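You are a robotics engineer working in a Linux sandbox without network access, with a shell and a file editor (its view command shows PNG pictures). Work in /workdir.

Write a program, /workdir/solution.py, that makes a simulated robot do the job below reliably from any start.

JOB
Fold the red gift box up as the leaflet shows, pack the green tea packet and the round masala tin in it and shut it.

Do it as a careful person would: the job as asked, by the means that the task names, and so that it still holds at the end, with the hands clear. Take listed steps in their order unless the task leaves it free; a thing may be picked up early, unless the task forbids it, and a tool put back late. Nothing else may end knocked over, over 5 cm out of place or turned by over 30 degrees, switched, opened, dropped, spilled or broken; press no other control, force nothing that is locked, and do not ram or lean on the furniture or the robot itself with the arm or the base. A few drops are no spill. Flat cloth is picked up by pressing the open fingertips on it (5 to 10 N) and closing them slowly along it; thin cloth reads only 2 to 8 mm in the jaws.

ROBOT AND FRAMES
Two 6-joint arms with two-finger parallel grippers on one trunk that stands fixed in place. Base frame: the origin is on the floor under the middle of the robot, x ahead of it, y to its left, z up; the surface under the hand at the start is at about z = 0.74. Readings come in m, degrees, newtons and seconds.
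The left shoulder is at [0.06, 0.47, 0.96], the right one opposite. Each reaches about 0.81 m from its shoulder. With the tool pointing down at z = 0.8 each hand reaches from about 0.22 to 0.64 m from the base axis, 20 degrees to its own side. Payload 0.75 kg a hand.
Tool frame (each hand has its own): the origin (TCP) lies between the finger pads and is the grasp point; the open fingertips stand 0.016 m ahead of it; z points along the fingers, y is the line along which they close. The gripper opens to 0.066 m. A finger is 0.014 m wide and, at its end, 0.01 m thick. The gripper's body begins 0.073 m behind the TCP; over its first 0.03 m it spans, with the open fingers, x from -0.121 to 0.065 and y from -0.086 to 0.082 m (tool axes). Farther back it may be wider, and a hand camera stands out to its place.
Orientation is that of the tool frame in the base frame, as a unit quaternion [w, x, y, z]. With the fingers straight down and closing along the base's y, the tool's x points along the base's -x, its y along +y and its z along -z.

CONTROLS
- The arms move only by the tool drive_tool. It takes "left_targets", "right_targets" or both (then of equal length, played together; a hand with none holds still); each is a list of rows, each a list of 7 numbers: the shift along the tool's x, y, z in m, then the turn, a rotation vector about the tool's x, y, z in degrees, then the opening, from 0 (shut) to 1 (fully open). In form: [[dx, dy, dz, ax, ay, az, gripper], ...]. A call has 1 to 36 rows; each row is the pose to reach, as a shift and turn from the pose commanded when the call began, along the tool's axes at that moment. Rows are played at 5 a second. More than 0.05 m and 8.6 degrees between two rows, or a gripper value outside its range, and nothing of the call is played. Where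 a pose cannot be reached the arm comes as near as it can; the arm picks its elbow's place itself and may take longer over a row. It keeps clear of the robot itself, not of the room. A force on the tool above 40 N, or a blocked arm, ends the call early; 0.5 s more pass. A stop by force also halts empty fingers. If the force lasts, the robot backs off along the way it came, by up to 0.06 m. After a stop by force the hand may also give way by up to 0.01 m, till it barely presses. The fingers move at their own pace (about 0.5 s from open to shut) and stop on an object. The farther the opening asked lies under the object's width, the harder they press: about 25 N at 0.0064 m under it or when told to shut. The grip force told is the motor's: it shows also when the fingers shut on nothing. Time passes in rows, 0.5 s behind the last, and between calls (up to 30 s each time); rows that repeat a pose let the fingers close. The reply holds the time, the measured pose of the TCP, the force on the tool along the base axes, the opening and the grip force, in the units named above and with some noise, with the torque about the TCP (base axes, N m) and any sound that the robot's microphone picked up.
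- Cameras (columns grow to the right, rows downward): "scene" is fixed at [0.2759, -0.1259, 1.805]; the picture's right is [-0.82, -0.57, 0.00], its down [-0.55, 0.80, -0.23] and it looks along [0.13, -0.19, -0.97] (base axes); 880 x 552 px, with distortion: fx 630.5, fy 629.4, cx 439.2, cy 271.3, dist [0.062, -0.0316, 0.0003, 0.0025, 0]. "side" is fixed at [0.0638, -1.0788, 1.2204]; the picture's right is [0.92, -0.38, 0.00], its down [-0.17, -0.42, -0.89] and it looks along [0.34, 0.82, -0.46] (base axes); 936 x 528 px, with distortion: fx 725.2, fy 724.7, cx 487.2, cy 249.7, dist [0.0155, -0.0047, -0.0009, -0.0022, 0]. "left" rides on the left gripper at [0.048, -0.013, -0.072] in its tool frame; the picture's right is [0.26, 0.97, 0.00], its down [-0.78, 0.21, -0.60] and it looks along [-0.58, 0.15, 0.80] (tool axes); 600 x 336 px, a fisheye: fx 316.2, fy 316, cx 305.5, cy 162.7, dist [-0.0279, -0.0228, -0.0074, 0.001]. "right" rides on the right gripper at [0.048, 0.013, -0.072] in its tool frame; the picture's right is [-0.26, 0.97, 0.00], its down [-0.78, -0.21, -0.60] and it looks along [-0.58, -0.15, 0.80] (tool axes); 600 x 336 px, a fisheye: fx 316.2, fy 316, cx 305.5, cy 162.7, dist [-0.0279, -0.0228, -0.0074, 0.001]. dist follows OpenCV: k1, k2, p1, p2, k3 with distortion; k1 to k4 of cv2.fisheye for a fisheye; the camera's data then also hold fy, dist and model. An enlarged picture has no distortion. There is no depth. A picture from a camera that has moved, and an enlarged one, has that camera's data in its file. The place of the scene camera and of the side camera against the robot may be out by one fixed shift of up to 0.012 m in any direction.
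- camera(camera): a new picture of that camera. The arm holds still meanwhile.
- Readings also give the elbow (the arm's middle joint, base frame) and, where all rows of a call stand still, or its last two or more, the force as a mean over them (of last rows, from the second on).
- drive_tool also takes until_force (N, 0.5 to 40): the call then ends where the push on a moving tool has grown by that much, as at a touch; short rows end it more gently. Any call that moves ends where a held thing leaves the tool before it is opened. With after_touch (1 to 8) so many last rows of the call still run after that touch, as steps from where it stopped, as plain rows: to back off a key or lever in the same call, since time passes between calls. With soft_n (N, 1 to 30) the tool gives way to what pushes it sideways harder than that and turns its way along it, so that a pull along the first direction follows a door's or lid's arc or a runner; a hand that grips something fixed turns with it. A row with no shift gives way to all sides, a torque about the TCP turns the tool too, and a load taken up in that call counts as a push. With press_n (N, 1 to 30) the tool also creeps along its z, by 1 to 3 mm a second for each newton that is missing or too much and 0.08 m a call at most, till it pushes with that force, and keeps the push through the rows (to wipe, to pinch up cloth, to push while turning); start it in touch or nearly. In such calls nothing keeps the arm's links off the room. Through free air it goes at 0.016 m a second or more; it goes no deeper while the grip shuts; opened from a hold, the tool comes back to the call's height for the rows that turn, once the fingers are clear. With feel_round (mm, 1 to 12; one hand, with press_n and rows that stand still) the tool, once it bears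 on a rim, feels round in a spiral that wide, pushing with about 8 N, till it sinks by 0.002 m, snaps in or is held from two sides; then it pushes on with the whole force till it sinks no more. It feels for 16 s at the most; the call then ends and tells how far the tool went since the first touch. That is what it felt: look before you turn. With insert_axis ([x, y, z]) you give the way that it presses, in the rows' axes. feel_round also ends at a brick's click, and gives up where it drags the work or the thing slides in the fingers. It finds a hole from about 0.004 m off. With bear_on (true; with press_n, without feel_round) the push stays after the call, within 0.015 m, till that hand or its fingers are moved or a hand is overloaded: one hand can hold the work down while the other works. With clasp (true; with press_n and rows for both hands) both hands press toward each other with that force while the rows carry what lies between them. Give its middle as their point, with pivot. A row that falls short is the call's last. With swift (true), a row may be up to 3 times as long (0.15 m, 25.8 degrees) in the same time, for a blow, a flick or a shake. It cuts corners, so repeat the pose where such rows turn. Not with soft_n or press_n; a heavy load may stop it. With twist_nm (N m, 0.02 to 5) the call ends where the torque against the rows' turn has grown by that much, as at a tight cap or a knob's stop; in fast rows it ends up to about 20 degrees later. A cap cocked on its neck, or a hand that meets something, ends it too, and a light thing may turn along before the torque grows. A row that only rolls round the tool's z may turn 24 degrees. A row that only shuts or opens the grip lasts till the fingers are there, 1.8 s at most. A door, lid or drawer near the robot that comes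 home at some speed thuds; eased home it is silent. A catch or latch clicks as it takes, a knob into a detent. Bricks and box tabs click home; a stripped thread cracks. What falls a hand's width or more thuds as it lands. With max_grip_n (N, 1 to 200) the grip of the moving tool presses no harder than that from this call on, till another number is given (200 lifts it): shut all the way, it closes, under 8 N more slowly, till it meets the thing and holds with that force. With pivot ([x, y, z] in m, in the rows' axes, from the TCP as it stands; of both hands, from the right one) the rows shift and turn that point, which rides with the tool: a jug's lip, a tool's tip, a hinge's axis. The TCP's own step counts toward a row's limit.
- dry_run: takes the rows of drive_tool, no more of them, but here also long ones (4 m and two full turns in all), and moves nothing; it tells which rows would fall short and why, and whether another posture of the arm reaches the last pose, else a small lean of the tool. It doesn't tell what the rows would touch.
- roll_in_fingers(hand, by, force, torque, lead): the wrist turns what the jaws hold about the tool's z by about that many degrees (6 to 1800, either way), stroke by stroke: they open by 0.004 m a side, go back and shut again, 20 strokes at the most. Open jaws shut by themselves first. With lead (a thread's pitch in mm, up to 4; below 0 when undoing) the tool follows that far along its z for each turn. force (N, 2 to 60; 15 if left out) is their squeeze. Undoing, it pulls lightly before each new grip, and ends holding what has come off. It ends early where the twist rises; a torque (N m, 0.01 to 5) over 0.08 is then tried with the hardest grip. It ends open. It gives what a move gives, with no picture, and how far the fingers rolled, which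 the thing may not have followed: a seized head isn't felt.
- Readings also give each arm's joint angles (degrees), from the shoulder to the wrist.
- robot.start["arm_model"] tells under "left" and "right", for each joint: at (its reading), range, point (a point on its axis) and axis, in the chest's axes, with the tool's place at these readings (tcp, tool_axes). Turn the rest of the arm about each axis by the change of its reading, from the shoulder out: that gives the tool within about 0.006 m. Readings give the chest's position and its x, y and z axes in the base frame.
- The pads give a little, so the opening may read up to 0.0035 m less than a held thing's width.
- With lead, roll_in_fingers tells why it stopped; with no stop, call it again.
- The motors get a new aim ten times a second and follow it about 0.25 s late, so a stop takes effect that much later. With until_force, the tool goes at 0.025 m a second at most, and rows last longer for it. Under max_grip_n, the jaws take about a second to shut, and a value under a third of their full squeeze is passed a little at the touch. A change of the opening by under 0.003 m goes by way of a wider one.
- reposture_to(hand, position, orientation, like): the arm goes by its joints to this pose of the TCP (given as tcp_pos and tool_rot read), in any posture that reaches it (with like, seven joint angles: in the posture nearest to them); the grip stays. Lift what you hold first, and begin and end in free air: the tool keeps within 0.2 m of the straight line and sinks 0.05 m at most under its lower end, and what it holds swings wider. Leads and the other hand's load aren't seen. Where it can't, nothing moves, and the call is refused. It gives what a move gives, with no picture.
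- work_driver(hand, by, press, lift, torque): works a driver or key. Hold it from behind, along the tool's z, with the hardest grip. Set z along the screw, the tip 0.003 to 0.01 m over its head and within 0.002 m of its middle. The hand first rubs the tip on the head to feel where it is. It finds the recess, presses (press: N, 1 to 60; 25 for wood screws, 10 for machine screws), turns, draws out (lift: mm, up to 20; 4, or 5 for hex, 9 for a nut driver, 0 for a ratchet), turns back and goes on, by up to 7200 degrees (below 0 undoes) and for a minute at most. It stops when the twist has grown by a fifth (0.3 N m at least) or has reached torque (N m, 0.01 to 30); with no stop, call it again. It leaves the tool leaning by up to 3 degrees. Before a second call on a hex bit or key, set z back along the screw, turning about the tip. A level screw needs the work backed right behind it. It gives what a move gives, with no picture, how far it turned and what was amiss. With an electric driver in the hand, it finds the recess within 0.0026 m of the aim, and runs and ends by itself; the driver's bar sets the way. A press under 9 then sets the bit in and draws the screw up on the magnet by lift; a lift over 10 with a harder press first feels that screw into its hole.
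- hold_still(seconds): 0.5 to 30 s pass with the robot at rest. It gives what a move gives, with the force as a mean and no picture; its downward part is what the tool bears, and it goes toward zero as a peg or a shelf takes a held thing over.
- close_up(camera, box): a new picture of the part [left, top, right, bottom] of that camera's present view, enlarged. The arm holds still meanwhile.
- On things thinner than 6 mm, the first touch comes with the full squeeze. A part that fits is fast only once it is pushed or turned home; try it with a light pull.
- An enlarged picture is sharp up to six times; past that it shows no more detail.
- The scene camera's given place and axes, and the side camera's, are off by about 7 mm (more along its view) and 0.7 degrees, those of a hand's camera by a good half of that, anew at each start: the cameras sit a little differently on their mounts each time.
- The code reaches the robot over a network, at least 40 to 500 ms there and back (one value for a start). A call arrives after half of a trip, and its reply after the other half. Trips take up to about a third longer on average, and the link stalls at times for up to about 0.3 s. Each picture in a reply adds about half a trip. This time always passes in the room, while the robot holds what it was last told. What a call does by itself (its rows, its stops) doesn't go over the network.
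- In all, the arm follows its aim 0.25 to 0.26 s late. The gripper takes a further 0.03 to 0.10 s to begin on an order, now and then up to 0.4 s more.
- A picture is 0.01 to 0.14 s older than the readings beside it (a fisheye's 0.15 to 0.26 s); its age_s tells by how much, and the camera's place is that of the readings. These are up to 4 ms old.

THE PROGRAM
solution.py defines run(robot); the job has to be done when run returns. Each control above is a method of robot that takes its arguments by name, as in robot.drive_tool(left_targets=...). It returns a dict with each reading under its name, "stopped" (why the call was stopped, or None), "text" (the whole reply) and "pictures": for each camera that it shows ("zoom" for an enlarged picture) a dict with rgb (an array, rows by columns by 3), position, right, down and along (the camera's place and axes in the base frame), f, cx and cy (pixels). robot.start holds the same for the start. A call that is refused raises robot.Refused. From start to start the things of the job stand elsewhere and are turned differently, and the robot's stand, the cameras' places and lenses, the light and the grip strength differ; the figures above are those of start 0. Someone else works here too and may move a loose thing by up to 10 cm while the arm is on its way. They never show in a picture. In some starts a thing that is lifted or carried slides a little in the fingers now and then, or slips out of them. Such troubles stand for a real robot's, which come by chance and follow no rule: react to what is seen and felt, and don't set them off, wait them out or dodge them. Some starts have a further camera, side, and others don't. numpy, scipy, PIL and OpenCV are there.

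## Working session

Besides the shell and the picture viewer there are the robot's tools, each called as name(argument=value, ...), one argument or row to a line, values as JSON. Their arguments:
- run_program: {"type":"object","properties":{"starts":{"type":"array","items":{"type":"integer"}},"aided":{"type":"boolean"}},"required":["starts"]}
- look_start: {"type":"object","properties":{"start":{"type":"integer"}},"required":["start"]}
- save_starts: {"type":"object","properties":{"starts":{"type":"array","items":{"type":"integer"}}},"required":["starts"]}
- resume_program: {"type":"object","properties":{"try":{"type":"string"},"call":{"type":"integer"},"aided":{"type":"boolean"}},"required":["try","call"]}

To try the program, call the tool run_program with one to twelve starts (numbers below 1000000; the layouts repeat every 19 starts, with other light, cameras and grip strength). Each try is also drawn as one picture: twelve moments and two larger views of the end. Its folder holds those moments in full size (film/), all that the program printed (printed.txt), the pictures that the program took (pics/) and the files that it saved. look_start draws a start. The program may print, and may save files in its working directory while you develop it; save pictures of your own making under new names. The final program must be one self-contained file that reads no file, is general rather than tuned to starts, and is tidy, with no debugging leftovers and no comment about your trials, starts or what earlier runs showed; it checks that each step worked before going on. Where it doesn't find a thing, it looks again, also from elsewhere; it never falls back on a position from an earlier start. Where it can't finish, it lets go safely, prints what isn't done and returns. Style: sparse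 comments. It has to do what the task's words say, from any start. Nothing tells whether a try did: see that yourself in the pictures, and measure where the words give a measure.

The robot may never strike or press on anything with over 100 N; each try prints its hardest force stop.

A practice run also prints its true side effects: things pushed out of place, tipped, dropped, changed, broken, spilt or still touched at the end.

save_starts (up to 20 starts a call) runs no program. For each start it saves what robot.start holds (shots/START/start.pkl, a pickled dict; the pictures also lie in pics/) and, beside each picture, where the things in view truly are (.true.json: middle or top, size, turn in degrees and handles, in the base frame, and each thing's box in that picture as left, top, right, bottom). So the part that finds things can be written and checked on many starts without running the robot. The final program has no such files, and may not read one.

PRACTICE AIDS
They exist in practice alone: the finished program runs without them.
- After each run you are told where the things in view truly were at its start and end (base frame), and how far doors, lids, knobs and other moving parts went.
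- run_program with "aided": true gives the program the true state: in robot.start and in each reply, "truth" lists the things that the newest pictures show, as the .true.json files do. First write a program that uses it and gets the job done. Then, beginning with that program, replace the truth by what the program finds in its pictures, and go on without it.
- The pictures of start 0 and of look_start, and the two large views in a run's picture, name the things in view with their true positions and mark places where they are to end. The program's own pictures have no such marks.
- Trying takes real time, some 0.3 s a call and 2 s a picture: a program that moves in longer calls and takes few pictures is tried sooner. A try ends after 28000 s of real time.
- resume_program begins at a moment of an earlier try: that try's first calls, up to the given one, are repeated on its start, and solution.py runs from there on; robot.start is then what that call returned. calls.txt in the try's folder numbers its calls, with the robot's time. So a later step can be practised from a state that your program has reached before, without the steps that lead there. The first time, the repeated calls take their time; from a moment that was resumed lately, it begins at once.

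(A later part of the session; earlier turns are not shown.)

```bash
cd /workdir && cat src/e_room.py && head -20 src/a_motion.py
```

```text
class NoRoom(Trouble):
    pass


class Room:
    """What stands round the robot: the board, the leaflet behind it, the loose things, and the robot's own trunk."""

    def __init__(self, arms):
        self.arms, self.board, self.things = arms, None, {}

    def thing_points(self, without=None):
        points = [to_world(at, np.insert(np.vstack([rim_points(THINGS[name], 25)[:, :2], THINGS[name][::3]] if name == TEA else THINGS[name][::3]), 2, 17, 1))
                  for name, at in self.things.items() if name != without]
        return np.vstack([V(9, 9, 9), *points])

    def off_board(self, points):
        """By how many mm the farthest of the points lies beyond the board's edge."""
        return (np.abs(to_local(self.board, points.reshape(-1, 3))[:, :2]) - (420, 210)).max(-1).reshape(points.shape[:-1]).max(-1)

    def open_air(self, points):
        """Distance in mm from the trunk, the shoulders and the leaflet."""
        x, y, z = np.moveaxis(points * 1000, -1, 0)
        gap = np.minimum(np.max([x - 172, np.abs(y) - 655, np.abs(z - 813) - 33], 0), np.maximum(np.hypot(x - 60, np.abs(y) - 470) - 105, np.abs(z - 950) - 130))
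        if self.board is not None:
            across = to_local(self.board, points.reshape(-1, 3))[:, 1].reshape(x.shape)
            gap = np.minimum(gap, 222 + 0.5 * (z - 746) - across)
        return np.minimum(gap, 600 - y).min(-1)

    def clearance(self, arm, q, blocks, points):
        """For postures q: the least gap in mm from hand and forearm to the room and to points, and the hand's corners."""
        p, R, joints, _ = arm.links(q)
        hand = p[..., None, :] + corners(blocks) @ np.swapaxes(R, -1, -2) / 1000
        gap = np.minimum(self.open_air(hand), gap_to(blocks, (points - p[..., None, :]) @ R * 1000).min(-1))
        wrist = joints[..., 4, :] - arm.shoulder
        return np.minimum(np.minimum(gap, forearm_gap(joints, points)), 1000 * np.hypot(wrist[..., 0], wrist[..., 1]) - 175), hand

    def margin(self, hand, path, stations, tall=None, points=None, continuous=False):
        """For each station and each bend of the wrist, how many degrees the path keeps from the arm's limits."""
        arm, keys = self.arms[hand], key_poses(path)
        P, R = to_world(stations, np.array([k[0] for k in keys])), place(stations)[1][..., None, :, :] @ np.array([k[1] for k in keys])
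        blocks, low, result = gripper(max(k[2] for k in keys)), [k[0][2] < 7 for k in keys], []
        turns = np.array([k[1].ravel() for k in keys])
        swing = min(1.2 + 1.2 * np.arccos(np.clip(((turns @ turns.T).min() - 1) / 2, -1, 1)), 4.4)
        for flip in (False, True):
            q, room = arm.ik(P, R, flip)
            room = np.degrees(np.minimum(room, 0.7 * (np.abs(q[..., 4]) - 0.15)).min(-1))
            room[np.ptp(q, axis=-2).max(-1) > swing] = -9
            if continuous:
                room[(np.abs(np.diff(q, axis=-3)).max((-1, -2, -3)) > 1)] = -9
            ok = room > 0
            if ok.any():
                gap, outline = self.clearance(arm, q[ok], blocks, self.thing_points() if points is None else points)
                if tall is not None:
                    gap = np.minimum(gap, forearm_gap(arm.links(q[ok])[2], to_world(stations[ok], tall)[:, None]))
                if any(low) and points is None:
                    gap[:, 0] = np.minimum(gap[:, 0], 4 - self.off_board(outline[:, low, :16].reshape(len(gap), -1, 3)))
                room[ok] = np.minimum(room[ok], (gap.min(-1) - 8) / 1.5)
            result.append(room)
        return np.stack(result, -1)

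    def standing(self, stations, angles, overhang):
        """By how many mm the box at these stations keeps clear; its base may jut out over the board's edge by overhang."""
        points = dots(angles)
        outer = points[ConvexHull(points + 0.01 * np.sin(np.arange(points.size)).reshape(-1, 3)).vertices]
        gap = np.minimum(self.open_air(to_world(stations, outer)), overhang - self.off_board(to_world(stations, V((86, 56, 0), (-86, 56, 0), (86, -56, 0), (-86, -56, 0)))))
        ok = gap > 0
        near = cKDTree(points[points[:, 2] < 30, :2]).query(to_local(stations[ok], self.thing_points())[..., :2], distance_upper_bound=60)[0]
        gap[ok] = np.minimum(gap[ok], near.min(-1) - 20)
        return gap

    def route(self, hand, goal, blocks, points):
        """Postures that lead from the arm's aim to goal, clear of points. The wrist flips only between two of them."""
        arm = self.arms[hand]
        ends = [arm.aim, goal]
        nodes = list(ends)
        for q in ends:
            p, R = arm.fk(q)
            outward = unit((arm.shoulder - p) * (1, 1, 0)) + 0.6 * X
            for shift in (0.05 * Z, 0.12 * Z, 0.22 * Z, -0.1 * R[:, 2], 0.06 * Z + 0.12 * outward, 0.18 * Z + 0.12 * outward):
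                nodes += [n for n, room in [arm.ik(p + shift, R, q[4] < 0)] if room > 0.02]
        for x, y, z, tilt in ((0.3, 0.42, 1.0, 0), (0.34, 0.33, 1.1, 40), (0.36, 0.45, 1.05, 40), (0.36, 0.15, 1.12, 45)):
            p = V(x, y * np.sign(arm.shoulder[1]), z)
            R = rot(np.cross(p - arm.shoulder, Z), tilt) @ DOWN
            nodes += [n for n, room in (arm.ik(p, R, flip) for flip in (False, True)) if room > 0.02]

        def gaps(q):
            gap, outline = self.clearance(arm, q, blocks, points)
            return np.minimum(gap, (outline[..., 2].min(-1) - BOARD_Z) * 1000)

        allowed, tips = gaps(np.array(ends)) - 3, arm.fk(np.array(ends))[0]

        def lack(a, b):
            q = np.linspace(a, b, int(length(a, b) / 0.06) + 3)
            if a[4] * b[4] < 0:
                return np.max(45 - gaps(q))
            away = np.linalg.norm(arm.fk(q)[0][:, None] - tips, axis=-1)
            return np.max(np.minimum((allowed + 250 * away).min(1), 22) - gaps(q))

        def length(a, b):
            return np.abs((a - b) * (2, 2, 2, 1, 1, 1)).max()

        def search(nodes):
            queue, reached = [(0, 0, True, [0])], set()
            while queue:
                cost, worst, checked, trail = heapq.heappop(queue)
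                if trail[-1] in reached:
                    continue
                if not checked:
                    short = max(lack(nodes[trail[-2]], nodes[trail[-1]]), 0)
                    heapq.heappush(queue, (cost + 0.7 * short, max(worst, short), True, trail))
                elif trail[-1] == 1:
                    return worst, [nodes[i] for i in trail]
                else:
                    reached.add(trail[-1])
                    for i in set(range(len(nodes))) - reached:
                        heapq.heappush(queue, (cost + 0.1 + length(nodes[trail[-1]], nodes[i]), worst, False, trail + [i]))

        worst, way = search(nodes)
        if worst > 8:
            for q in ends:
                p, R = arm.fk(q)
                near, room = arm.ik(p + np.random.default_rng(0).uniform((-0.18, -0.18, 0), (0.18, 0.18, 0.2), (120, 3)), R, q[4] < 0)
                nodes += list(near[(room > 0.02) & (gaps(near) > 25)][:12])
            worst, way = search(nodes)
        if worst > 20:
            raise Trouble("the %s hand has no free way" % hand)
        return way


def forearm_gap(joints, points):
    a, d = joints[..., 2:3, :], joints[..., 4:5, :] - joints[..., 2:3, :]
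    t = np.clip(((points - a) * d).sum(-1) / (d * d).sum(-1), 0, 1)
    return 1000 * np.linalg.norm(points - a - t[..., None] * d, axis=-1).min(-1) - 30


def turn_between(a, b):
    return (b - a + 180) % 360 - 180


def distance(a, b):
    """Between places of the box, in mm, with a degree counted as 2.5 mm."""
    return np.hypot(1000 * np.linalg.norm((a - b)[..., :2], axis=-1), 2.5 * turn_between(a[..., 2], b[..., 2]))


STATIONS = np.stack(np.meshgrid(np.arange(0.24, 0.6, 0.015), np.arange(-0.5, 0.25, 0.02), np.arange(-180, 180, 7.5)), -1).reshape(-1, 3)


def tall_points(angles):
    points = dots(angles)
    return points[points[:, 2] > 150][::2] if points[:, 2].max() > 160 else None


def team_margin(room, team, stations, angles):
    """A team is a list of (hand, paths); each hand must be able to follow one of its paths."""
    worst, tall = np.full(len(stations), 99.0), tall_points(angles)
    for hand, paths in team:
        ok = worst > 0
        if ok.any():
            worst[ok] = np.minimum(worst[ok], np.max([room.margin(hand, path, stations[ok], tall).max(-1) for path in paths], 0))
    return worst


def find_slide(room, start, goal, angles):
    """A hand, its hold, the bend of its wrist and a row of stations that take the box to goal; or None."""
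    t = np.linspace(0, 1, 17)[:, None]
    turn = turn_between(start[2], goal[2])
    along, across = place(room.board)[1].T[:2]
    bends = ((0, 0), (0, -0.02), (0, -0.04), (0, 0.04), (0.07, 0), (-0.07, 0), (0.07, -0.05), (0.07, 0.04), (0, -0.08))
    ways = np.array([start + np.r_[goal[:2] - start[:2], total] * t + np.minimum(2 * np.sin(np.pi * t), 1) * (a * along + b * across)
                     for total in (turn, turn - 360 * np.sign(turn)) if abs(total) < 250 for a, b in bends])
    clear = room.standing(ways.reshape(-1, 3), angles, 25).reshape(ways.shape[:-1])
    ways, found = ways[(clear > min(clear[0, 0] - 3, 0)).all(-1)], []
    for hand in HANDS if len(ways) else ():
        for k, path in enumerate(handle_paths(angles, to_local(ways[0, 8], room.arms[hand].shoulder)[0])):
            margins = room.margin(hand, path["hold"][-1:], ways, tall_points(angles), continuous=True).min(1)
            if margins.max() > 1.5:
                margins = np.minimum(margins, room.margin(hand, path["enter"][:1], ways[:, [0, -1]]).min(1) + 1.5)
            for way, flip in np.argwhere(margins > 1.5):
                merit = min(margins[way, flip], 12) - 0.3 * k - 2 * flip - 20 * (hand == "left") - 0.03 * distance(ways[way, 1:], ways[way, :-1]).sum()
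                found.append((merit, hand, path, flip, ways[way]))
    return max(found, key=lambda f: f[0])[1:] if found else None


def open_stations(room, at, angles, overhang):
    """Without a handle the box can be slid but not turned."""
    stations = STATIONS if has_handle(angles) else STATIONS[STATIONS[:, 2] == 0] + at * Z
    return stations[room.standing(stations, angles, overhang) > 0]


def good_stations(room, at, angles, teams, near):
    """Stations that suit one of the teams, the best first, as (cost, station, team). Staying put is cheapest."""
    stations = np.vstack([at, open_stations(room, at, angles, -3)])
    cost = 70 + 0.15 * distance(stations, at) + (0 if near is None else 0.8 * distance(stations, V(*near)))
    cost[0] -= 70 if room.standing(at[None], angles, 12)[0] > -15 else -200
    found = []
    for chunk in np.array_split(np.argsort(cost), len(cost) // 400 + 1):
        if len(found) > 30 and cost[chunk[0]] > min(f[0] for f in found):
            break
        margins = np.array([team_margin(room, team, stations[chunk], angles) for team in teams])
        found += [(cost[i] + 14 * max(9 - m.max(), 0), stations[i], np.minimum(m, 9).argmax()) for i, m in zip(chunk, margins.T) if m.max() > 1.5]
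    spread = []
    for entry in sorted(found, key=lambda f: f[0]):
        if len(spread) < 14 and all(distance(entry[1], other[1]) > 18 + 3 * len(spread) for other in spread):
            spread.append(entry)
    return spread


def plan_station(room, at, angles, teams, near=None):
    """A team's index and the next slide toward a good station for it; no slide if the box may stay."""
    goals = good_stations(room, at, angles, teams, near)
    if not goals:
        raise NoRoom("there is no place on the board where the hands reach the box")

    def direct(goals):
        for _, station, team in goals:
            slide = None if distance(station, at) < 1 else find_slide(room, at, station, angles)
            if slide or distance(station, at) < 1:
                return team, slide
        return None

    def by_a_stop():
        stops = open_stations(room, at, angles, 5)
        legs = np.c_[distance(stops, at), distance(stops, goals[0][1])]
        for stop in stops[np.argsort(legs.sum(1) + 0.3 * legs.max(1))[:2000:50]]:
            slide = find_slide(room, at, stop, angles)
            if slide and any(find_slide(room, stop, goal[1], angles) for goal in goals[:2]):
                return goals[0][2], slide
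        return None

    best = sum(goal[0] < goals[0][0] + 90 for goal in goals)
    plan = direct(goals[:best]) or by_a_stop() or direct(goals[best:])
    if not plan:
        raise NoRoom("the box can't be slid to a place where the hands reach it")
    return plan
import heapq
import re

import cv2
import numpy as np
from scipy.optimize import least_squares
from scipy.spatial import ConvexHull, cKDTree
from scipy.spatial.distance import cdist
from scipy.spatial.transform import Rotation as Rot

X, Y, Z = np.eye(3)
DOWN = np.diag([-1.0, 1.0, -1.0])
HANDS = ("left", "right")
JOINTS = [0, 1, 3, 4, 5, 6]
BOARD_Z = 0.746
TIP = 0.016
OPEN = 0.066
CROOK = np.arctan2(0.0596, 0.3)
STIFF = np.array([50.0, 280.0, 240.0, 30.0, 40.0, 12.0])
PLAY = np.radians([0.3, 0.23, 0.3, 0.19, 0.15, 0.28])
```

```bash
cd /workdir && cat src/d_paths.py
```

```text
# Waypoints are (place in mm, orientation, opening in mm, push in N) in the box's frame. s = 1 is its right side.

def raised(point, mm):
    return (point[0] + mm * Z, *point[1:3], 0)


def backed(point, mm):
    return (point[0] - mm * point[1][:, 2], *point[1:3], 0)


def opened(point, *openings):
    return [(*point[:2], g, point[3]) for g in openings]


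def pushed(point, *pushes):
    return [(*point[:3], n) for n in pushes]


class Flap:
    """A flat flap to raise: one fingertip pins the card behind its crease, the other hooks its edge, and the tool leans."""

    def __init__(self, hinge, out, length, tool_x, lean=48):
        self.hinge, self.out, self.length, self.lean = V(*hinge, 2), out, length, lean
        self.axis, self.R = np.cross(out, Z), aimed(-Z, tool_x)

    def pose(self, inset, lean, width, push=0, up=0, grip=None):
        S = rot(self.axis, lean)
        return (self.hinge - self.out * (inset + 10) + S @ self.out * (width / 2 + 10) + up * Z, S @ self.R, width if grip is None else grip, push)

    def path(self):
        return [self.pose(5, 0, 66, up=45)] + [self.pose(5, lean, 66 - lean / 3) for lean in np.linspace(0, self.lean + 1, 5)] + [self.pose(12, self.lean, 54)]


END = {"front": -1, "back": 1}


def ear_flaps(wall, s):
    return [Flap((s * 83.3, END[wall] * 79), s * X, 52, sign * END[wall] * Y) for sign in (-1, 1)]


def inner_flap(s):
    return Flap((s * 148.7, 0), s * X, 56.6, Y, 38)


def on_ear(wall, s, angle, ear, opening=0, push=0, skew=30, sign=1):
    t = V(0, END[wall] * cosd(angle), sind(angle))
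    e = cosd(ear) * s * X + sind(ear) * END[wall] * np.cross(X, t)
    return (V(s * 83.3, END[wall] * 56, 1) + 33 * t + 29 * e, aimed(-cosd(skew) * e - sind(skew) * t, -sign * t), opening, push)


def ear_grip(wall, s, ear, skew=30, sign=1):
    """Pinches a lifted ear of a wall that lies flat."""
    held = on_ear(wall, s, 0, 56, 0, 0, skew, sign)
    R, across = held[1], V(-s * sind(56), 0, cosd(56))
    p = V(s * (83.3 + 40 * cosd(ear)), END[wall] * (89 + skew / 5), 1 + 40 * sind(ear)) + 10 * R[:, 2]
    entry = (p + 5 * across, R, 28, 0)
    shut = [(p + off * across, R, g, 0) for off, g in ((2, 20), (1, 12), (1, 0), (2, 0), (3, 0))]
    return {"enter": [backed(entry, 42), entry],
            "hold": shut + pushed(held, 2, 2) + opened(held, 6, 6, 0, 0, 0),
            "leave": opened(held, 0, 14, 28) + [entry, backed(entry, 42)]}


def ear_grips(wall, s, ear):
    return [ear_grip(wall, s, ear, skew, sign) for skew in (0, 30, -20) for sign in (1, -1)]


def end_wall_path(wall, s, angle, ear):
    """By its ear the wall is bent well past upright, since it springs back."""
    turns = V(0, 15, 30, 60, 80, 95, 115, 134, 142, 146)
    ears = V(56, 52, 45, 25, 5, -5, -12, -20, -26, -28)
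    entry, free = on_ear(wall, s, angle, ear, 30), on_ear(wall, s, 86, 0)
    grip = ear_grip(wall, s, ear) if angle < 20 else {"enter": [backed(entry, 42), entry], "hold": opened(entry, 20, 10, 0, 0, 0)}
    return {"enter": grip["enter"],
            "shut": grip["hold"],
            "bend": [on_ear(wall, s, a, e, 0, 1 if a < 140 else 4) for a, e in zip(turns, ears) if a > angle + 5],
            "ease": [on_ear(wall, s, a, e) for a, e in ((134, -20), (115, -12), (95, -5))] + [free],
            "leave": opened(free, 20, 36, 36) + [backed(opened(free, 36)[0], 50)]}


def back_ear_path(s, start=-4):
    """Shut fingers sweep the ear inward, leaning so that the hand keeps off both the lid and the side."""
    t = V(0, cosd(84), sind(84))

    def behind(ear, tilt, bearing, height, r=42):
        R = aimed(-V(s * sind(tilt) * cosd(bearing), -sind(tilt) * sind(bearing), cosd(tilt)), -Z)
        tips = V((-7, -10, 0), (-7, 10, 0), (7, -10, 0), (7, 10, 0)) @ R.T
        e, n = cosd(ear) * s * X + sind(ear) * np.cross(X, t), sind(ear) * s * X - cosd(ear) * np.cross(X, t)
        return (V(s * 83.3, 56, 1) + r * e + height * t + n * (1 - (tips @ n).min()), R, 0, 0)

    sweep = ((0, 55, 6, 17, 40), (20, 54, 8, 17, 40), (38, 52, 10, 18, 40), (55, 48, 12, 18, 40), (72, 43, 15, 19, 40),
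             (90, 42, 19, 19, 40), (115, 45, 22, 18, 41), (137, 49, 22, 16, 43), (144, 50, 22, 15, 44), (152, 51, 22, 15, 45))
    ease = [behind(*w) for w in ((120, 45, 22, 14), (100, 41, 20, 12), (85, 40, 17, 11), (60, 42, 10, 11))]
    start = np.clip(start - 7, -24, -18)
    return {"enter": [backed(behind(start, 55, 5, 20), 45), behind(start, 55, 5, 16)],
            "bend": [behind(*w) for w in sweep],
            "ease": ease,
            "leave": [backed(ease[-1], 85)]}


def front_ear_path(s, start=-4):
    def pinch(ear, wall=85, opening=0):
        t = V(0, -cosd(wall), sind(wall))
        e = cosd(ear) * s * X + sind(ear) * np.cross(t, X)
        return (V(s * 83.3, -56, 1) + 38 * e + 30 * t, aimed(-t, e), opening, 0)

    entry = pinch(start, 86, 30)
    return {"enter": [backed(entry, 42), entry],
            "shut": opened(entry, 15, 0, 0, 0),
            "bend": [pinch(a) for a in np.linspace(start, 152, 11)[1:]],
            "ease": [pinch(130), pinch(110), pinch(95, 86), pinch(88, 88), pinch(88, 88)],
            "leave": opened(pinch(88, 88), 8, 16, 24, 24) + [backed(pinch(88, 88, 24), 42)]}


def by_side(s, x, z, lean=0, opening=0, push=0, y=-12):
    w = V(-s * sind(lean), 0, -cosd(lean))
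    return (V(s * x, y, z), aimed(w, Y), opening, push * w)


def by_corner(s, x, z, lean=35, inward=0, down=0):
    """The inner corner of the shut fingertips is at x, z."""
    return (*by_side(s, x + 10 * cosd(lean), z - 10 * sind(lean), lean)[:3], V(-s * inward, 0, -down))


def side_edge(outer, bend):
    return V(86, 1) + sum(r * V(cosd(a), sind(a)) for r, a in ((57.9, outer), (4.8, outer + 0.2 * bend), (56.6, outer + bend)))


def raise_side_path(s, outer=0, bend=22):
    """Shut fingers push the side's free edge up."""
    def under(outer, bend, off=1):
        a, (x, z) = max(outer + bend, 65), side_edge(outer, bend)
        depth = min(14, (z - 11) / sind(a))
        return by_corner(s, x - depth * cosd(a) + off, z - depth * sind(a), 25)

    arc = [under(outer + 3, bend + 8)] + [under(a, bend + 12) for a in np.linspace(outer, 70, 7)[1:]]
    return {"enter": [raised(under(outer, bend, 18), 50), under(outer, bend, 12)],
            "raise": [under(outer, bend)] + arc,
            "leave": [under(55, bend + 6), by_corner(s, 195, 90, 25)]}


def break_rim_path(s, outer=28, bend=24):
    """The fingers pinch the inner wall as deep as the rim, so that only the crease beyond the rim can bend."""
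    skew, y = (18, -24) if s > 0 else (0, -10)

    def pinch(outer, a, opening=0, short=1.5):
        x, z = V(86, 1) + 57.9 * V(cosd(outer), sind(outer)) + (short + 7 * sind(skew)) * V(cosd(a), sind(a))
        return (V(s * x, y, z), aimed(Y * sind(skew) - V(s * cosd(a), 0, sind(a)) * cosd(skew), -s * Y), opening, 0)

    entry, loose, rest = pinch(outer, max(outer + bend, 50), 30, 8), pinch(38, 50, 7), pinch(48, 112)
    return {"enter": [backed(entry, 66), entry, (*loose[:2], 14, 0), loose],
            "bend": opened(loose, 0, 0, 0, 0) + [pinch(*w) for w in ((30, 75), (23, 100), (19, 119))],
            "raise": [pinch(*w) for w in ((40, 120), (60, 121), (72, 122), (82, 122))],
            "leave": [pinch(64, 116), rest] + opened(rest, 8, 16, 28, 28) + [backed(*opened(rest, 28), 72)]}


def prop_path(s, offset=20):
    """Shut fingers nudge the lid from behind, since the back wall stands straighter when it has come from inside."""
    behind, upright = (by_side(s, 116, 126, 32, y=y) for y in (78 + offset, 59))
    return {"enter": [backed(behind, 45), behind], "push": [upright] * 3 + [behind], "leave": [backed(behind, 60)]}


def roll_side_path(s, outer=48, bend=68):
    """One finger rolls the inner wall over while the other backs the outer wall; then both squeeze."""
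    def inner(x, z, lean, opening=66):
        return by_side(s, x + opening / 2 * cosd(lean), z - opening / 2 * sind(lean), lean, opening)

    def between(x, z, lean, outer=88.5):
        return inner(x, z, lean, (outer - x) / cosd(lean))

    over = ((62, 66, 28, 102), (58, 65, 28, 93), (52, 63, 28), (48, 50, 14), (50, 35, 0), (53, 22, 0, 88), (58, 14, 0, 88), (64, 12, 0, 87), (68, 12, 0, 87))
    x = max(side_edge(outer, bend)[0], 50 + 58 * cosd(outer)) + 24
    return {"enter": [inner(x, 125, 28)],
            "roll": [inner(x + 2, 84, 28), inner(x - 6, 70, 28), inner(102, 68, 28), inner(82, 69, 28), inner(62, 67, 28)] + [between(*w) for w in over],
            "squeeze": [by_side(s, 83.6 - max(g - 7, 0) / 2, 12, 0, g) for g in (14, 10, 6, 0, 0, 0, 0, 0)],
            "leave": opened(by_side(s, 83.6, 12), 12, 24, 24) + [by_side(s, 83.6, 82, 0, 24)]}


def press_side_path(s):
    top = by_side(s, 83.6, 60, y=-5)
    return {"enter": [raised(top, 24), raised(top, 6)],
            "press": pushed(top, 0, 0, 6, 6, 12, 12, 18, 18, 24, 24, 24),
            "leave": [*pushed(top, 12, 0), raised(top, 30)]}


def pin_path(s, tilt=40, bearing=0, sign=1):
    """Open fingertips press the flat side wall on the board."""
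    back = V(s * cosd(bearing), -sind(bearing), 0)
    point = (V(s * 116, bearing / 3, 2 + 7 * sind(tilt)), aimed(-back * sind(tilt) - Z * cosd(tilt), sign * back), 66, 0)
    return {"enter": [raised(backed(point, 40), 20), raised(point, 8)],
            "hold": pushed(point, 0, 0, 7, 14, 14),
            "leave": [point, raised(point, 15), raised(backed(point, 50), 30)]}


def clamp_path(s, tilt=50, sign=1):
    """The fingers pinch the front wall from the side and press it on the board."""
    point = (V(s * 30, -57, 42.5), aimed(V(-s * sind(tilt), 0, -cosd(tilt)), sign * s * X), 30, 0)
    return {"enter": [raised(point, 45), point],
            "hold": opened(point, 15, 0, 0, 0, 0) + [(*point[:2], 0, n) for n in (5, 10, 10)],
            "leave": opened(point, 0, 15, 30, 30) + [raised(point, 45)]}


def holds(s, angles):
    """Ways for a hand to hold the box from side s."""
    if angles.get(("outer", s), 0) < 10:
        return [pin_path(s), pin_path(s, 25, 30, -1)]
    return [clamp_path(s, *lean) for lean in (((50, 1), (0, -1)) if angles.get(("wing", s), 0) > 30 else ((50, 1), (43, 1), (36, -1)))]


def lifted_ears(angles):
    return [(wall, s) for wall in END for s in (1, -1) if angles.get(wall, 0) < 20 < angles.get((wall + " ear", s), 0)]


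def has_handle(angles):
    return angles.get("front", 0) > 50 or bool(lifted_ears(angles))


def handle_paths(angles, back):
    """Holds to slide the box by: its front wall, a lifted ear, or else the flat card, with the tool leaning back."""
    if angles.get("front", 0) > 50:
        S = rot(X, 90 - angles["front"])
        points = [(V(s * 28, -56, 1) + S @ V(0, 0, 37), S @ aimed(V(-s * sind(tilt), 0, -cosd(tilt)), sign * X), 30, 0)
                  for tilt in (0, 28) for s in (1, -1) for sign in (1, -1)]
        points = [p for p in points if all(gap_to(gripper(30)[4:], (dots(angles) - p[0] - up * Z) @ p[1]).min() > 3 for up in (0, 25, 50))]
        return [{"enter": [raised(p, 50), p], "hold": opened(p, 15, 0, 0, 0, 0), "leave": opened(p, 0, 15, 30, 30) + [raised(p, 50)]} for p in points]
    if has_handle(angles):
        return [path for wall, s in lifted_ears(angles) for path in ear_grips(wall, s, angles[wall + " ear", s])]
    back = unit(back * (1, 1, 0))
    points = [(V(x, y, 2 + 7 * sind(lean)), aimed(-back * sind(lean) - Z * cosd(lean), back), 0, 0)
              for lean in (20, 38) for x, y in ((0, 20), (115, 0), (-115, 0), (0, 170), (175, 0), (-175, 0))]
    return [{"enter": [raised(p, 45), raised(p, 7)], "hold": pushed(p, 0, 6, 12, 12), "leave": [*pushed(p, 5, 0), raised(p, 40)]} for p in points]


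def lid_offset(angles, height):
    """How far the open lid lies behind the back crease at this height."""
    back = angles["back"]
    return 58 * cosd(back) + (height - 58) * cosd(back + angles.get("lid", 0))


def wing_path(s, offset=0):
    z = V(-s * sind(60), 0, -cosd(60))

    def sweep(wing, brace=None):
        y = 56 + offset
        c = V(s * (81.2 + 38 * cosd(wing)), y - 38 * sind(wing), 112) + V(s * sind(wing), cosd(wing), 0) * (1 + 5 * abs(cosd(wing)))
        opening = 50 if brace is None else y + brace - c[1] - 5
        return (c + (5 + opening / 2) * Y, aimed(z, -Z), opening, 0)

    return {"enter": [backed(sweep(-20), 40), sweep(-20)],
            "bend": [sweep(w) for w in range(0, 111, 11)] + [sweep(122, 10), sweep(135, 4), sweep(146, 1), sweep(158, 1), sweep(158, 1)],
            "ease": [sweep(135, 4), sweep(110), sweep(90), sweep(75)],
            "leave": [backed(sweep(75), 50)]}


def upright(angle):
    return V(0, cosd(angle), sind(angle))


def tuck_crease(back, lid):
    return V(0, 56, 1) + 58 * upright(back) + 109 * upright(back + lid)


def tuck_path(sign, back=90, lid=0, start=0):
    def pinch(tuck, opening=0, push=0):
        t = upright(back + lid + tuck)
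        return (tuck_crease(back, lid) + 30 * t, aimed(-t, sign * X), opening, -push * upright(back + lid))

    rest = pinch(48, 26)
    return {"enter": [backed(pinch(start, 30), 45), pinch(start, 30)],
            "shut": opened(pinch(start), 15, 0, 0, 0) + [pinch(start, 0, 4)],
            "bend": [pinch(a, 0, 4) for a in np.linspace(start, 88, 10)[1:]],
            "ease": [pinch(a, 0, 2) for a in (78, 68, 58, 48)],
            "leave": opened(rest, 8, 20, 26) + [backed(rest, 45)]}


def shut_path(sign, back=90, lid=0, tuck=47):
    """One finger lies on the lid and the other keeps the tuck bent, till the tuck is inside the front wall."""
    def fold(tuck, r, gap):
        a = back + lid
        c, m = tuck_crease(back, lid), upright(a + 90)
        finger = c + r * upright(a + tuck) + upright(a + tuck - 90)
        opening = (finger - c) @ m + 1 + gap
        return (finger - m * opening / 2, aimed(-upright(a), sign * X), opening, 0)

    def carry(turn, lean, opening, r):
        a = max(90 + turn, back + lid)
        c = tuck_crease(back, a - back) - r * upright(a) + upright(a - 90)
        return (c + upright(a - lean + 90) * opening / 2, aimed(-upright(a - lean), sign * X), opening, 0)

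    down = ((0, 0, 31, 10), (10, 7, 31, 14), (20, 14, 31, 18), (26, 15, 27.5, 21), (32, 16, 24, 24), (38, 17, 24, 25), (48, 19, 24, 26), (58, 21, 24, 27), (70, 23, 24, 28))
    flat = ((72, 38, 28, 27), (74, 56, 42, 26), (76, 76, 62, 25), (83, 83, 62, 25), (90, 90, 62, 25))
    end = carry(*flat[-1])
    return {"enter": [backed(fold(tuck, 40, 12), 35), backed(fold(tuck, 40, 12), 5)],
            "fold": [fold(a, r, gap) for a, r, gap in ((60, 37, 12), (75, 34, 12), (90, 32, 12), (100, 31, 10)) if a > tuck],
            "carry": [carry(*w) for w in down],
            "press": [carry(*w) for w in flat] + pushed(end, 5, 5),
            "leave": [end, raised(end, 60)]}


def pick_path(name, turn, lean):
    """In the thing's frame. The tool's x points along turn and its body leans the other way."""
    ahead = V(cosd(turn), sind(turn), 0)
    point = (ahead * (-16 if name == TEA else 0) + (3 + 7 * sind(lean)) * Z, aimed(ahead * sind(lean) - Z * cosd(lean), ahead), 66, 0)
    return {"enter": [raised(point, 60), raised(point, 20), point], "leave": [raised(point, 20), raised(point, 80)]}


def rake_path(extent, length, lean):
    """In a frame whose x points away from the arm: the fingers go down beyond a thing and draw it nearer."""
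    R = aimed(X * sind(lean) - Z * cosd(lean), X)
    start, end, free = ((V(extent + x, 0, 4 + 7 * sind(lean)), R, 24, 0) for x in (28, 12 - length, 26 - length))
    return {"enter": [raised(start, 50), start], "pull": [end], "leave": [free, raised(free, 50)]}


LEAN = {TIN: 20, TEA: 12}


def berth(name, s):
    """Where a thing is set down in the box when the tin goes to side s: its middle and yaw."""
    return V(-23 * s, 4, 90) if name == TEA else V(14 * s, 16, 0)


def pack_path(name, middle):
    lean, opening = LEAN[name], 59 if name == TEA else 63
    point = (V(middle[0], middle[1] - 16 * (name == TEA), 6 + 7 * sind(lean)), aimed(Y * sind(lean) - Z * cosd(lean), Y), opening, 0)
    return {"enter": [raised(point, 85), raised(point, 20), point], "leave": [raised(point, 20), raised(point, 85)]}


def nudge_path(s, x, y):
    """Shut fingers push the tin from x to side s of the box."""
    R = aimed(Y * sind(LEAN[TIN]) - Z * cosd(LEAN[TIN]), Y)
    start, end, free = ((V(s * (u - 38), y, 10), R, 0, 0) for u in (s * x - 9, 42, 34))
    return {"enter": [raised(start, 75), start], "push": [end, end], "leave": [free, raised(free, 75)]}


def key_poses(path):
    """A thinned list of a path's waypoints that still bounds it."""
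    legs = list(path.values()) if isinstance(path, dict) else [path]
    keys = legs[0][:1]
    for point, last in ((point, point is leg[-1]) for leg in legs for point in leg):
        apart, turned = (6, 2) if last else (28, 9)
        if all(np.linalg.norm(point[0] - k[0]) > apart or np.trace(point[1] @ k[1].T) < 1 + 2 * cosd(turned) for k in keys):
            keys.append(point)
    return keys
```

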